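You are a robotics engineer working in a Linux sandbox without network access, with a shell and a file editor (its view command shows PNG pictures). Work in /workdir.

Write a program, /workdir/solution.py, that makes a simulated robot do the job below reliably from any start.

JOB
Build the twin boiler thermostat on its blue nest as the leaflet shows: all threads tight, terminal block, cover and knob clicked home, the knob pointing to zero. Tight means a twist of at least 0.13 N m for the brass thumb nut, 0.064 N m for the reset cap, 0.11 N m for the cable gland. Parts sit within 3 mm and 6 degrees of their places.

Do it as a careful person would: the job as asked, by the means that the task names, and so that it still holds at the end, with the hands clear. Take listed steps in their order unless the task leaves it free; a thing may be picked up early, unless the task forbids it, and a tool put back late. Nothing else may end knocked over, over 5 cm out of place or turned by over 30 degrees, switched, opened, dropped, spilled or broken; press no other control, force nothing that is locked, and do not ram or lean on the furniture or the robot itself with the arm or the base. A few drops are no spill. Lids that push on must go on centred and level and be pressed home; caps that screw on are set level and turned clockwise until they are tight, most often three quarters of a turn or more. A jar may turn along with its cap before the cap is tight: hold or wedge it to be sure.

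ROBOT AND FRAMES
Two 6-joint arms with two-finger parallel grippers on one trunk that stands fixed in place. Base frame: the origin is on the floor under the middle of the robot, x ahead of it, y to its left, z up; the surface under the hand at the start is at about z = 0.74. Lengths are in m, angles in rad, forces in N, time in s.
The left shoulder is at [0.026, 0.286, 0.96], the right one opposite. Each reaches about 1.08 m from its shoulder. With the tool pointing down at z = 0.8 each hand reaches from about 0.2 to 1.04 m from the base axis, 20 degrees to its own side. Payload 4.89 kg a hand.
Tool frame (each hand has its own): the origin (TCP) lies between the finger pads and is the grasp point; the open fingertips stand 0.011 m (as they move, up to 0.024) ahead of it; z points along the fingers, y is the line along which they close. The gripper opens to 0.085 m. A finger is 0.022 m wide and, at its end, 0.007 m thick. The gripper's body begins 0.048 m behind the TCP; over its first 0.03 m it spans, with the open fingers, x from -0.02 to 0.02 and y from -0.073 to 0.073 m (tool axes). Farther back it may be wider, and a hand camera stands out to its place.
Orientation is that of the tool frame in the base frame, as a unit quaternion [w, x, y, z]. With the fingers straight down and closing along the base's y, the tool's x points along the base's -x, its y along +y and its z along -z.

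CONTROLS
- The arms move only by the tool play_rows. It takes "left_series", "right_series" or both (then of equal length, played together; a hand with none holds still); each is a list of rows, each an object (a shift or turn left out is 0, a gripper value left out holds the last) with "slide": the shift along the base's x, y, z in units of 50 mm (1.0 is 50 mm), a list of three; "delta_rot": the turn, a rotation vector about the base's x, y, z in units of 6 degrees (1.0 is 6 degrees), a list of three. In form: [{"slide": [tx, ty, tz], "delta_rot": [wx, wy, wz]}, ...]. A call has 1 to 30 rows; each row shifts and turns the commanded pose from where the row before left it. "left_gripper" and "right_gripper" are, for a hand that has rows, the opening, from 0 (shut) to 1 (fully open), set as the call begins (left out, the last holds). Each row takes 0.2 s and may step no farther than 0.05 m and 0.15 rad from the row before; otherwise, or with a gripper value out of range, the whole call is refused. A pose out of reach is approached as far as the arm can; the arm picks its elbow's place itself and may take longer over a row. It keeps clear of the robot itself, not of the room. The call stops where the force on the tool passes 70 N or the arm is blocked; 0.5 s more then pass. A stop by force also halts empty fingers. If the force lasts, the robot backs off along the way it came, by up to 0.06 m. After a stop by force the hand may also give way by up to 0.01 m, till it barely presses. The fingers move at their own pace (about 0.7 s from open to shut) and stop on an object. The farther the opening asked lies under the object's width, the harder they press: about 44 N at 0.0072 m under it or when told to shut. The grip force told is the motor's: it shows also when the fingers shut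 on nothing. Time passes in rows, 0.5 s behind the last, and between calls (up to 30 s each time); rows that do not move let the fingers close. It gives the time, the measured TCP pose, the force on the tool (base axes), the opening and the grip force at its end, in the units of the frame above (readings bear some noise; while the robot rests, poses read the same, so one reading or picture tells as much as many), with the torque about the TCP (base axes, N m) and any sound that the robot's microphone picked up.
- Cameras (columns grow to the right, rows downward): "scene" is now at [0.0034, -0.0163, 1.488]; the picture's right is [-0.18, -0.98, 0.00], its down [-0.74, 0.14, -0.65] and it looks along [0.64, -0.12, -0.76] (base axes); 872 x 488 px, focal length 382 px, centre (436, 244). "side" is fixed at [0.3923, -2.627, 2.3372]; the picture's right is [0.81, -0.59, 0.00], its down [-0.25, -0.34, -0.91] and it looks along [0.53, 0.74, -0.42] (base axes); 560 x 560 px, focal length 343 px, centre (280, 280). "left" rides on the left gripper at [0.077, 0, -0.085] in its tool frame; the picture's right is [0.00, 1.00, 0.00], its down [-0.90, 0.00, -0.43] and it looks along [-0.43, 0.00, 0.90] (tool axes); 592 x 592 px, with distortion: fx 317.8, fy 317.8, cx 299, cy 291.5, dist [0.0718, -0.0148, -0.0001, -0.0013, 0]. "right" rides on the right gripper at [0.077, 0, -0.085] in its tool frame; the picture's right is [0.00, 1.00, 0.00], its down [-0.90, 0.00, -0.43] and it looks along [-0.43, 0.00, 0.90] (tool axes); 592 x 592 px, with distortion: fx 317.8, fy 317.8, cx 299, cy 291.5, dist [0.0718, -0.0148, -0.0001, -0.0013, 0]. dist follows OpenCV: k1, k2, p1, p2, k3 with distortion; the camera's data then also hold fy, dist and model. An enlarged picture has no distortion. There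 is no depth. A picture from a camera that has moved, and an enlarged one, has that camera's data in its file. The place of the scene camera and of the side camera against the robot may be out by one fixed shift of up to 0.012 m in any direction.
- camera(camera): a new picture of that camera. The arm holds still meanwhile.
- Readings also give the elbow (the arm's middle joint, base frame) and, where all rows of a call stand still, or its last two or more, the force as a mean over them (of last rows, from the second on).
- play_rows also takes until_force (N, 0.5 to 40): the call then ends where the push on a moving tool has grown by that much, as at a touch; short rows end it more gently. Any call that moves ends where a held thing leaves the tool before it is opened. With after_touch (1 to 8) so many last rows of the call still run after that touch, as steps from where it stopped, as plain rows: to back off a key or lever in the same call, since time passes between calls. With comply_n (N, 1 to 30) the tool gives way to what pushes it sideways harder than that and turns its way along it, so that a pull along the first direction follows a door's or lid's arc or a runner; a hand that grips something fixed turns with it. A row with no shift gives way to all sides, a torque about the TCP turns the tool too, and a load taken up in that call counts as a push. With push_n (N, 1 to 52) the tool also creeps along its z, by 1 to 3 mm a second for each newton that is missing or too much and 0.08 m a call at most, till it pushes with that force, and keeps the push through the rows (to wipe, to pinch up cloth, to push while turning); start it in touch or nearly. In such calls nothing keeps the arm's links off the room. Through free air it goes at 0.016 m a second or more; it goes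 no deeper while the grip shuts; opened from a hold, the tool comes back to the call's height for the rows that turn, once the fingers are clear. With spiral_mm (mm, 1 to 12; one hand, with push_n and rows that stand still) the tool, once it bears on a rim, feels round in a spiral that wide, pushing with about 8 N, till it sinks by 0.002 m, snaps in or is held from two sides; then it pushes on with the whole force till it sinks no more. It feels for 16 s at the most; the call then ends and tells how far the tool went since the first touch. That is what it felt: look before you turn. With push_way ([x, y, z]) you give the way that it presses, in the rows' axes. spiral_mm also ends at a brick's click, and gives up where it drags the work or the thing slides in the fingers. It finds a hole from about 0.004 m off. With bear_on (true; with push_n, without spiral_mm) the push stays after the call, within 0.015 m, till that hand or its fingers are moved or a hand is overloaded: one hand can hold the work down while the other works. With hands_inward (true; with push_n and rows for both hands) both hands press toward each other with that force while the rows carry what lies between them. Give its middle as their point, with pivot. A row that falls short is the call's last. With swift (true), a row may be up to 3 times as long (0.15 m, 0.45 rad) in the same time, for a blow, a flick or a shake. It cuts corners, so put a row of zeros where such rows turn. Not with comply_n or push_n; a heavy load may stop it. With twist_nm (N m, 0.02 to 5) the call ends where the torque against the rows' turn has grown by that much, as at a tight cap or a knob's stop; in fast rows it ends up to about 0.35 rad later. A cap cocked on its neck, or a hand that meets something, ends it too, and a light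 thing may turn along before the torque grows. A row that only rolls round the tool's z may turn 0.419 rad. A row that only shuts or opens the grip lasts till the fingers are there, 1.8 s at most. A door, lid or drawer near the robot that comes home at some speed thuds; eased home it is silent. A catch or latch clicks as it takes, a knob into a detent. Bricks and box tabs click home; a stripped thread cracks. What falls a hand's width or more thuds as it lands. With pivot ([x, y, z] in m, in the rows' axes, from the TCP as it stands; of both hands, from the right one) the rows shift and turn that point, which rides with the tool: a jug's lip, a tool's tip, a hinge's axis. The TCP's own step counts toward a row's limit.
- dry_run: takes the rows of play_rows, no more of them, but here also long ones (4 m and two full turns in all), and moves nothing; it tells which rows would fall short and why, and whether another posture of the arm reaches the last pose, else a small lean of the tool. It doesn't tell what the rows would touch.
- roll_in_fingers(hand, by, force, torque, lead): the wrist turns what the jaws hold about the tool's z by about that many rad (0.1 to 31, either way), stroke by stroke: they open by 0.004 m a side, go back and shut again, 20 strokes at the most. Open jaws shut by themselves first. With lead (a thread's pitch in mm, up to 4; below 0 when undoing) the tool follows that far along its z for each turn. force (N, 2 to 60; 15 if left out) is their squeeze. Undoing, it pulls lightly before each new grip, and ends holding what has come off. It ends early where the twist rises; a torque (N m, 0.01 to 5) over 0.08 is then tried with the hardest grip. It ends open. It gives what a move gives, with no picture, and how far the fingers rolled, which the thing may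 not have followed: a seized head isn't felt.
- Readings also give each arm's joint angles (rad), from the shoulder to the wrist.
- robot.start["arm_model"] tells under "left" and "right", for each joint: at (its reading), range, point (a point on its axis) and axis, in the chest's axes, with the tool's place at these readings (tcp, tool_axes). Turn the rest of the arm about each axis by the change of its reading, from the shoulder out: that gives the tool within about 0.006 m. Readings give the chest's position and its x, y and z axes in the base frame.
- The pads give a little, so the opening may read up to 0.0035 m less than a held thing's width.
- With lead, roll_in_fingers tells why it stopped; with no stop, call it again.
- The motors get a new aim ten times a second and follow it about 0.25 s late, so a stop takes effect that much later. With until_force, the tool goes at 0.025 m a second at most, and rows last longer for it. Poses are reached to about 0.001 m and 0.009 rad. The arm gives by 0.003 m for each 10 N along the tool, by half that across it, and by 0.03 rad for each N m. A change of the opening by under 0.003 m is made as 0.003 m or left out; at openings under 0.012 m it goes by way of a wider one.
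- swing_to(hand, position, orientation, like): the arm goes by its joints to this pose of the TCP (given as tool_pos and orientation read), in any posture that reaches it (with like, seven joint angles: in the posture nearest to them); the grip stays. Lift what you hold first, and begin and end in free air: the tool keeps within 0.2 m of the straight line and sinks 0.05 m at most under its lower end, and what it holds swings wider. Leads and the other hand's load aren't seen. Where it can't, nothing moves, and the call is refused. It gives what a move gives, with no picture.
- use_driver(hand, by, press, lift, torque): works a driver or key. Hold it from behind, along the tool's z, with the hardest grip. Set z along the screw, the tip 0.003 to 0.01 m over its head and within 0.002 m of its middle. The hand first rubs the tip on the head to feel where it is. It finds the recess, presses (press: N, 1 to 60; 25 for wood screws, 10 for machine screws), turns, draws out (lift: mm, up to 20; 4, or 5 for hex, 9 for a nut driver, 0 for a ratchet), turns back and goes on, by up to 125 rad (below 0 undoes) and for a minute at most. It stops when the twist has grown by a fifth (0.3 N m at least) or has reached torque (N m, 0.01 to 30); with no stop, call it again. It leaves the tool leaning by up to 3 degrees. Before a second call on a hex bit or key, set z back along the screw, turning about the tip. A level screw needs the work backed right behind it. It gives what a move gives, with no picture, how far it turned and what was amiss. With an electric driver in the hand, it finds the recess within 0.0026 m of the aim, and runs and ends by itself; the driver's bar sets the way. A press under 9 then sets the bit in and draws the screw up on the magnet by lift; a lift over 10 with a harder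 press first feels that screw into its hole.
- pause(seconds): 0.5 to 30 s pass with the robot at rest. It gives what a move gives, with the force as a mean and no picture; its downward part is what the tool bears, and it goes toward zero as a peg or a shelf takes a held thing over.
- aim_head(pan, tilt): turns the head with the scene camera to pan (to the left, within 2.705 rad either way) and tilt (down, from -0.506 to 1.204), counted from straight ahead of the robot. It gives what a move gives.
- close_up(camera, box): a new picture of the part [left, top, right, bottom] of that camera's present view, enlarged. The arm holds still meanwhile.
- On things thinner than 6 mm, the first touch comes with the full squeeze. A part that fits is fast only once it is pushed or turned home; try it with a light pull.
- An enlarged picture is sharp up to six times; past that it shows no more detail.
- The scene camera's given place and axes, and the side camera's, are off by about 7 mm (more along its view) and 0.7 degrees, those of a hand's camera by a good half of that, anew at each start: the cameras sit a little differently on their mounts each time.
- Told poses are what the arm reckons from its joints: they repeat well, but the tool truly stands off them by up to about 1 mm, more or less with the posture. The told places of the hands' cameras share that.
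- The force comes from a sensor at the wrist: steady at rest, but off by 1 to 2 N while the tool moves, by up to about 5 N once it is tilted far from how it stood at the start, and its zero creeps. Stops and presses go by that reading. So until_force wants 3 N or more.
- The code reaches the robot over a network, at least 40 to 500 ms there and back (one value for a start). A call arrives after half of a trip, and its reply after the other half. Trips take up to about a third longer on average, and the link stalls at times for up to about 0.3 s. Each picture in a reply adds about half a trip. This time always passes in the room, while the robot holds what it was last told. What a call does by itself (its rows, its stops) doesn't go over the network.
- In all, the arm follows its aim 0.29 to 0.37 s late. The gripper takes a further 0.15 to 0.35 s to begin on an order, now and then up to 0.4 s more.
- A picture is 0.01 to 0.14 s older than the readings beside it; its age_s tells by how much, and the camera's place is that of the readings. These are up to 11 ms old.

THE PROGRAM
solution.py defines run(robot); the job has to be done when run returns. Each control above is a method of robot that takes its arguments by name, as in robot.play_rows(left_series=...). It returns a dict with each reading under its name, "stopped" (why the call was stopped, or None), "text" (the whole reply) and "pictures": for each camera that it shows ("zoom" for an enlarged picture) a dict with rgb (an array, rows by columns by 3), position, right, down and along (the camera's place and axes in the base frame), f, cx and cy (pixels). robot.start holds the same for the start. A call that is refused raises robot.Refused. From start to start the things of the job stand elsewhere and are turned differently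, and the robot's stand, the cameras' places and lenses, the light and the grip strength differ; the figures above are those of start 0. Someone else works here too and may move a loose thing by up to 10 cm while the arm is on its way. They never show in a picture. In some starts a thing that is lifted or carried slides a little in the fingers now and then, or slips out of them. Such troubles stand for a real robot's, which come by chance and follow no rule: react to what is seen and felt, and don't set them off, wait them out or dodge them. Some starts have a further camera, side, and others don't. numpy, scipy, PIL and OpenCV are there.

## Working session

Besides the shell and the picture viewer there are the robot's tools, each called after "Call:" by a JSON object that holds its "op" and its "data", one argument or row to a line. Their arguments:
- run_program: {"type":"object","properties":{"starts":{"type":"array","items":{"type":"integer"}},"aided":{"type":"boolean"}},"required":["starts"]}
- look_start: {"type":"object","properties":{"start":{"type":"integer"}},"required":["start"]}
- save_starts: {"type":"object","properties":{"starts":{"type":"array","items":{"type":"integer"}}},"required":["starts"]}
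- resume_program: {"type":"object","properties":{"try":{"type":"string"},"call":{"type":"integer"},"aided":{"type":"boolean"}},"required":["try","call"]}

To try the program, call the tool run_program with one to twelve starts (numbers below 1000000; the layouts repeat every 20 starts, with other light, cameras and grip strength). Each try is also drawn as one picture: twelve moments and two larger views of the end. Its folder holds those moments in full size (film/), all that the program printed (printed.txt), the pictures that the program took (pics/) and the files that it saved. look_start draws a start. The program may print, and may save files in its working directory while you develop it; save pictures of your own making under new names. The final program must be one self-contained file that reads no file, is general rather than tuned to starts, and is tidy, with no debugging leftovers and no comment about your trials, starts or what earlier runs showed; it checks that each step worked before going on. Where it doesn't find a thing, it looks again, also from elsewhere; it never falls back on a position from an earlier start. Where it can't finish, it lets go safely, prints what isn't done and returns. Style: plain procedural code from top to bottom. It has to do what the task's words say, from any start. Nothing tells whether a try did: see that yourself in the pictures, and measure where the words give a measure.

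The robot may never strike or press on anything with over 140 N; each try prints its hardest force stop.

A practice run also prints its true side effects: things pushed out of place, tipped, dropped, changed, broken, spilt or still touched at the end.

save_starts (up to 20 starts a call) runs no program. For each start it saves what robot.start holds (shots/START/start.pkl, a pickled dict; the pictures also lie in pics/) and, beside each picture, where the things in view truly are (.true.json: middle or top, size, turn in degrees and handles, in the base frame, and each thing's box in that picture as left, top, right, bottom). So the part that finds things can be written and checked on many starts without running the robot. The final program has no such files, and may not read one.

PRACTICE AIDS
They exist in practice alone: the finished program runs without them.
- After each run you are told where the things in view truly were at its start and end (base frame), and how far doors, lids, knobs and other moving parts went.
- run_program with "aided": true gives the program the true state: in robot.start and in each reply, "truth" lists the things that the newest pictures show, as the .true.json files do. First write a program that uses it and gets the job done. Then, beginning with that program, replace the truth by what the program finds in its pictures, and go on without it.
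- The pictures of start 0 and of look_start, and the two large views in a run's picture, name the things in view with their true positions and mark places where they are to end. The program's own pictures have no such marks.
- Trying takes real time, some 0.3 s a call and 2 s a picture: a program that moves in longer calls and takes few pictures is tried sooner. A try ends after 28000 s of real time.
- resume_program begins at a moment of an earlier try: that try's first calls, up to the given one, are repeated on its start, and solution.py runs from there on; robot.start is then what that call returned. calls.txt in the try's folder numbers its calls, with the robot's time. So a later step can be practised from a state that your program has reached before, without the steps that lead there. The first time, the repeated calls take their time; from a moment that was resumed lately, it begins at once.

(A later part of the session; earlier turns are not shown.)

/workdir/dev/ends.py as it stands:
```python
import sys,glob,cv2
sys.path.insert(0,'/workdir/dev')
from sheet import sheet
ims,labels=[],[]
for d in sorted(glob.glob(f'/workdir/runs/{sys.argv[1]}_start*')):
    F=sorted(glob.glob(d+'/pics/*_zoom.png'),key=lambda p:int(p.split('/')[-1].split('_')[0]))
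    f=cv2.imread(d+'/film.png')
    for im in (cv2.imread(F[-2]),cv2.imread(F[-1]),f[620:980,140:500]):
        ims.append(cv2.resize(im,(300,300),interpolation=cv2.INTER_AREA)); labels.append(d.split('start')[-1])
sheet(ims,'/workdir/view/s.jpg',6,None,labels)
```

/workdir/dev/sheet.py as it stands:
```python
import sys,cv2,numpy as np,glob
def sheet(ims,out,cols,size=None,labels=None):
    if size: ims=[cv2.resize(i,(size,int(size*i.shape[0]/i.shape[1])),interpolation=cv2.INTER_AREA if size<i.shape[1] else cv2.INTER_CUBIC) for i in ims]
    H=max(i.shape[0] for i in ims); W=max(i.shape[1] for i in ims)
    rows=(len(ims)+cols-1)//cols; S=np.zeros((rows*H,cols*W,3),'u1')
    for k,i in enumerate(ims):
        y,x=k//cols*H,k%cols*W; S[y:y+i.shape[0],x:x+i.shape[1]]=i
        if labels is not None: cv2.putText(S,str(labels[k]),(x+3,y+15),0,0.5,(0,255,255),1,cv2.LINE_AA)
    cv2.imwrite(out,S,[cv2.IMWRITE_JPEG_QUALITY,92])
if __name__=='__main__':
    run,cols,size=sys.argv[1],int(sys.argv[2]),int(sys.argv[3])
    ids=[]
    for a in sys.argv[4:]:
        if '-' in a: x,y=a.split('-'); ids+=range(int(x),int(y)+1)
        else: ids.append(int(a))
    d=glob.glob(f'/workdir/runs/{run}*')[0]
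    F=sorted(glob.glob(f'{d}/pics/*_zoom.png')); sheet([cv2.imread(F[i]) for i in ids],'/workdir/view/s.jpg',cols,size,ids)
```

```bash
cd /workdir; md5sum solution.py keep/solution038.py runs/039_start142/solution.py; grep -c slipped runs/03[89]_*/printed.txt; cat runs/03[89]_*/printed.txt | sort | uniq -c; grep -n -i -E "open\(|pickle|import |truth|imwrite|/workdir|start [0-9]|run [0-9]|TODO|debug" solution.py | head -20; grep -n "print(" solution.py; python3 dev/ends.py 039
```

```text
2ec441e61ebb1cca73a9dd8b8739ffaa  solution.py
2ec441e61ebb1cca73a9dd8b8739ffaa  keep/solution038.py
2ec441e61ebb1cca73a9dd8b8739ffaa  runs/039_start142/solution.py
runs/038_start127/printed.txt:0
runs/038_start128/printed.txt:0
runs/038_start129/printed.txt:0
runs/038_start130/printed.txt:1
runs/038_start131/printed.txt:1
runs/038_start132/printed.txt:3
runs/038_start133/printed.txt:3
runs/038_start134/printed.txt:0
runs/039_start135/printed.txt:0
runs/039_start136/printed.txt:0
runs/039_start137/printed.txt:1
runs/039_start138/printed.txt:0
runs/039_start139/printed.txt:3
runs/039_start140/printed.txt:5
runs/039_start141/printed.txt:2
runs/039_start142/printed.txt:3
      1 The bezel has slipped from the fingers.
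      1 The chassis has slipped from the fingers.
      3 The cover has slipped from the fingers.
      3 The deck has slipped from the fingers.
      1 The knob has slipped from the fingers.
      2 The nut has slipped from the fingers.
      1 The pin has slipped from the fingers.
      8 The sensor has slipped from the fingers.
      2 The terminal has slipped from the fingers.
     16 The thermostat is built.
1:import cv2
2:import numpy as np
3:from functools import lru_cache
4:from itertools import product
5:from scipy.spatial import ConvexHull, cKDTree
6:from scipy.spatial.transform import Rotation
7:from types import SimpleNamespace
2489:        print(f'The {part.kind.name} has slipped from the fingers.')
2646:        print('The robot refused a call:', refusal)
2651:        print('Nothing is done: the nest was not found.')
2653:        print('Not done:', ', '.join(kind.name for kind, _ in open_steps()))
2655:        print('The thermostat is built.')
2657:        print('Not sure to be done:', doubt)
```

View /workdir/view/s.jpg

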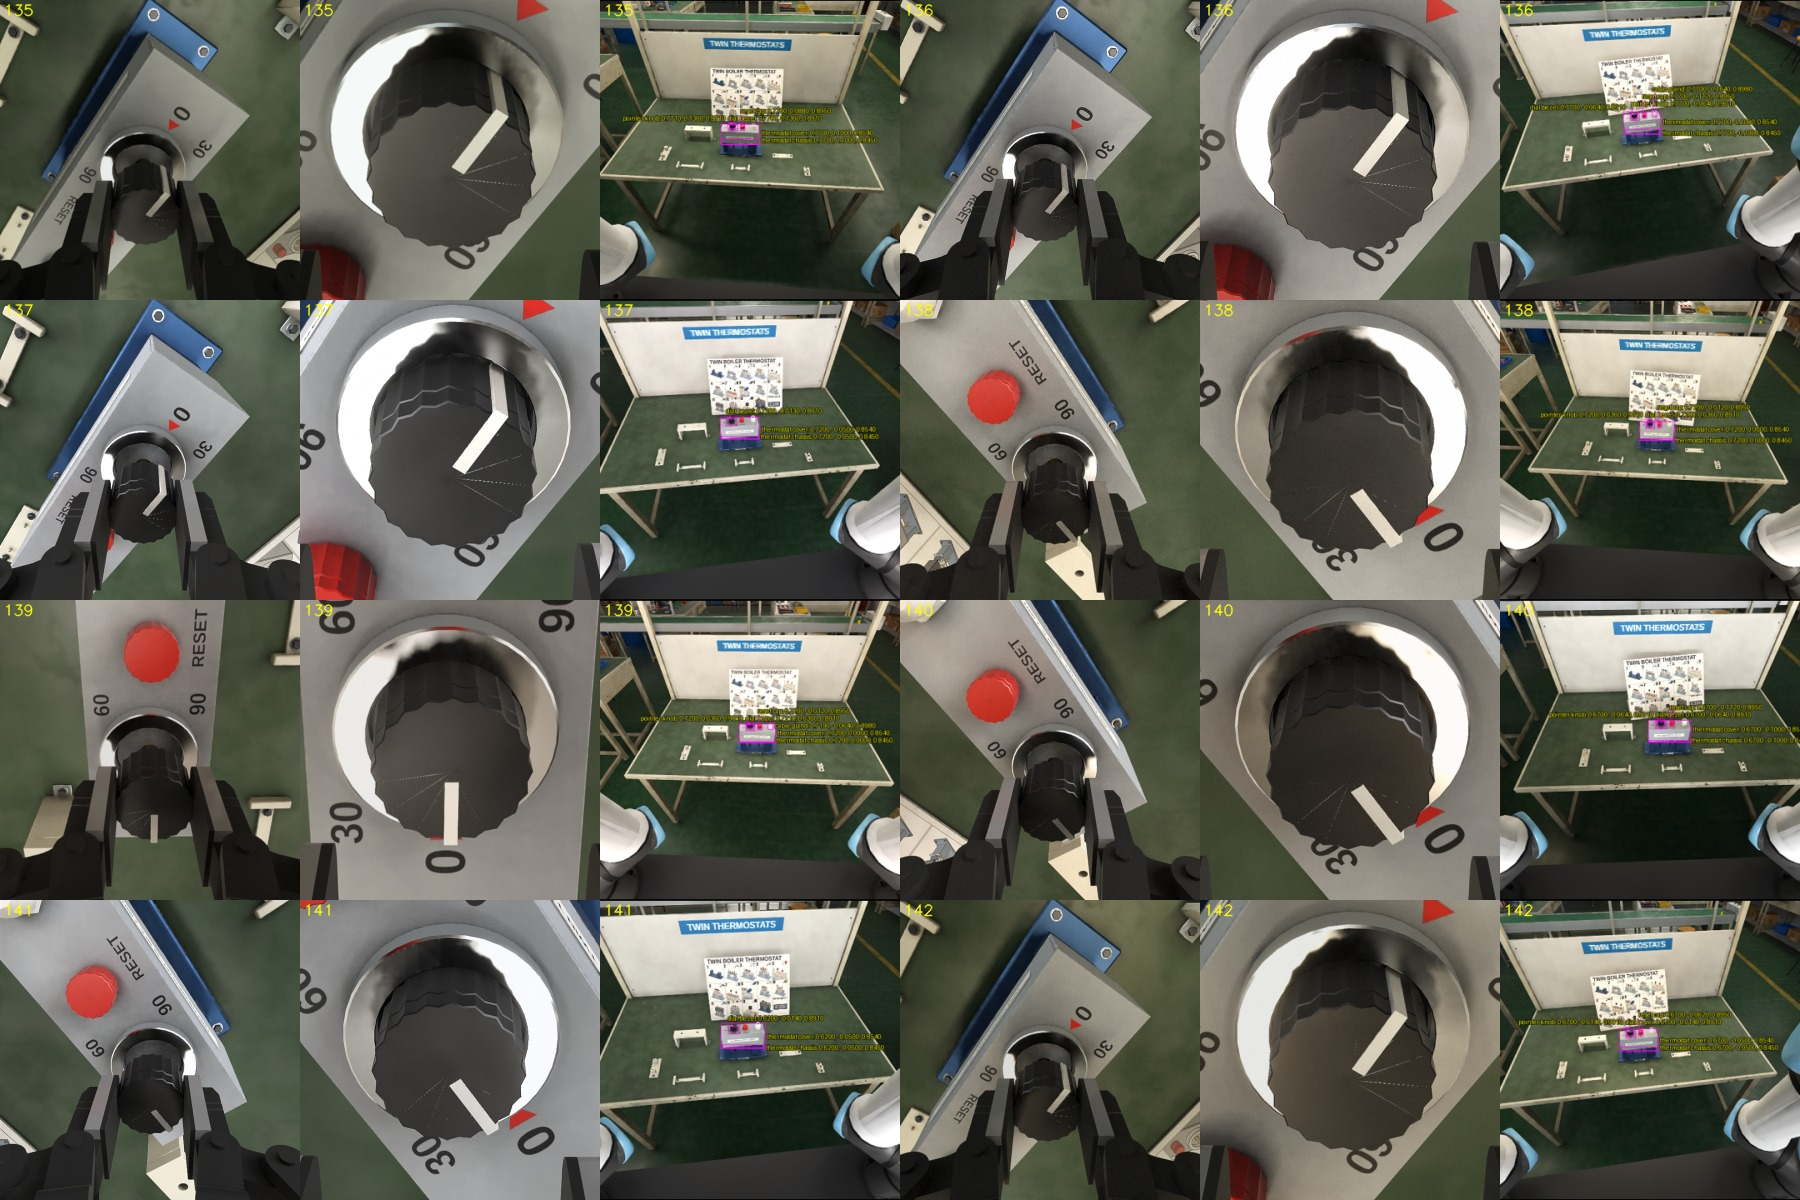

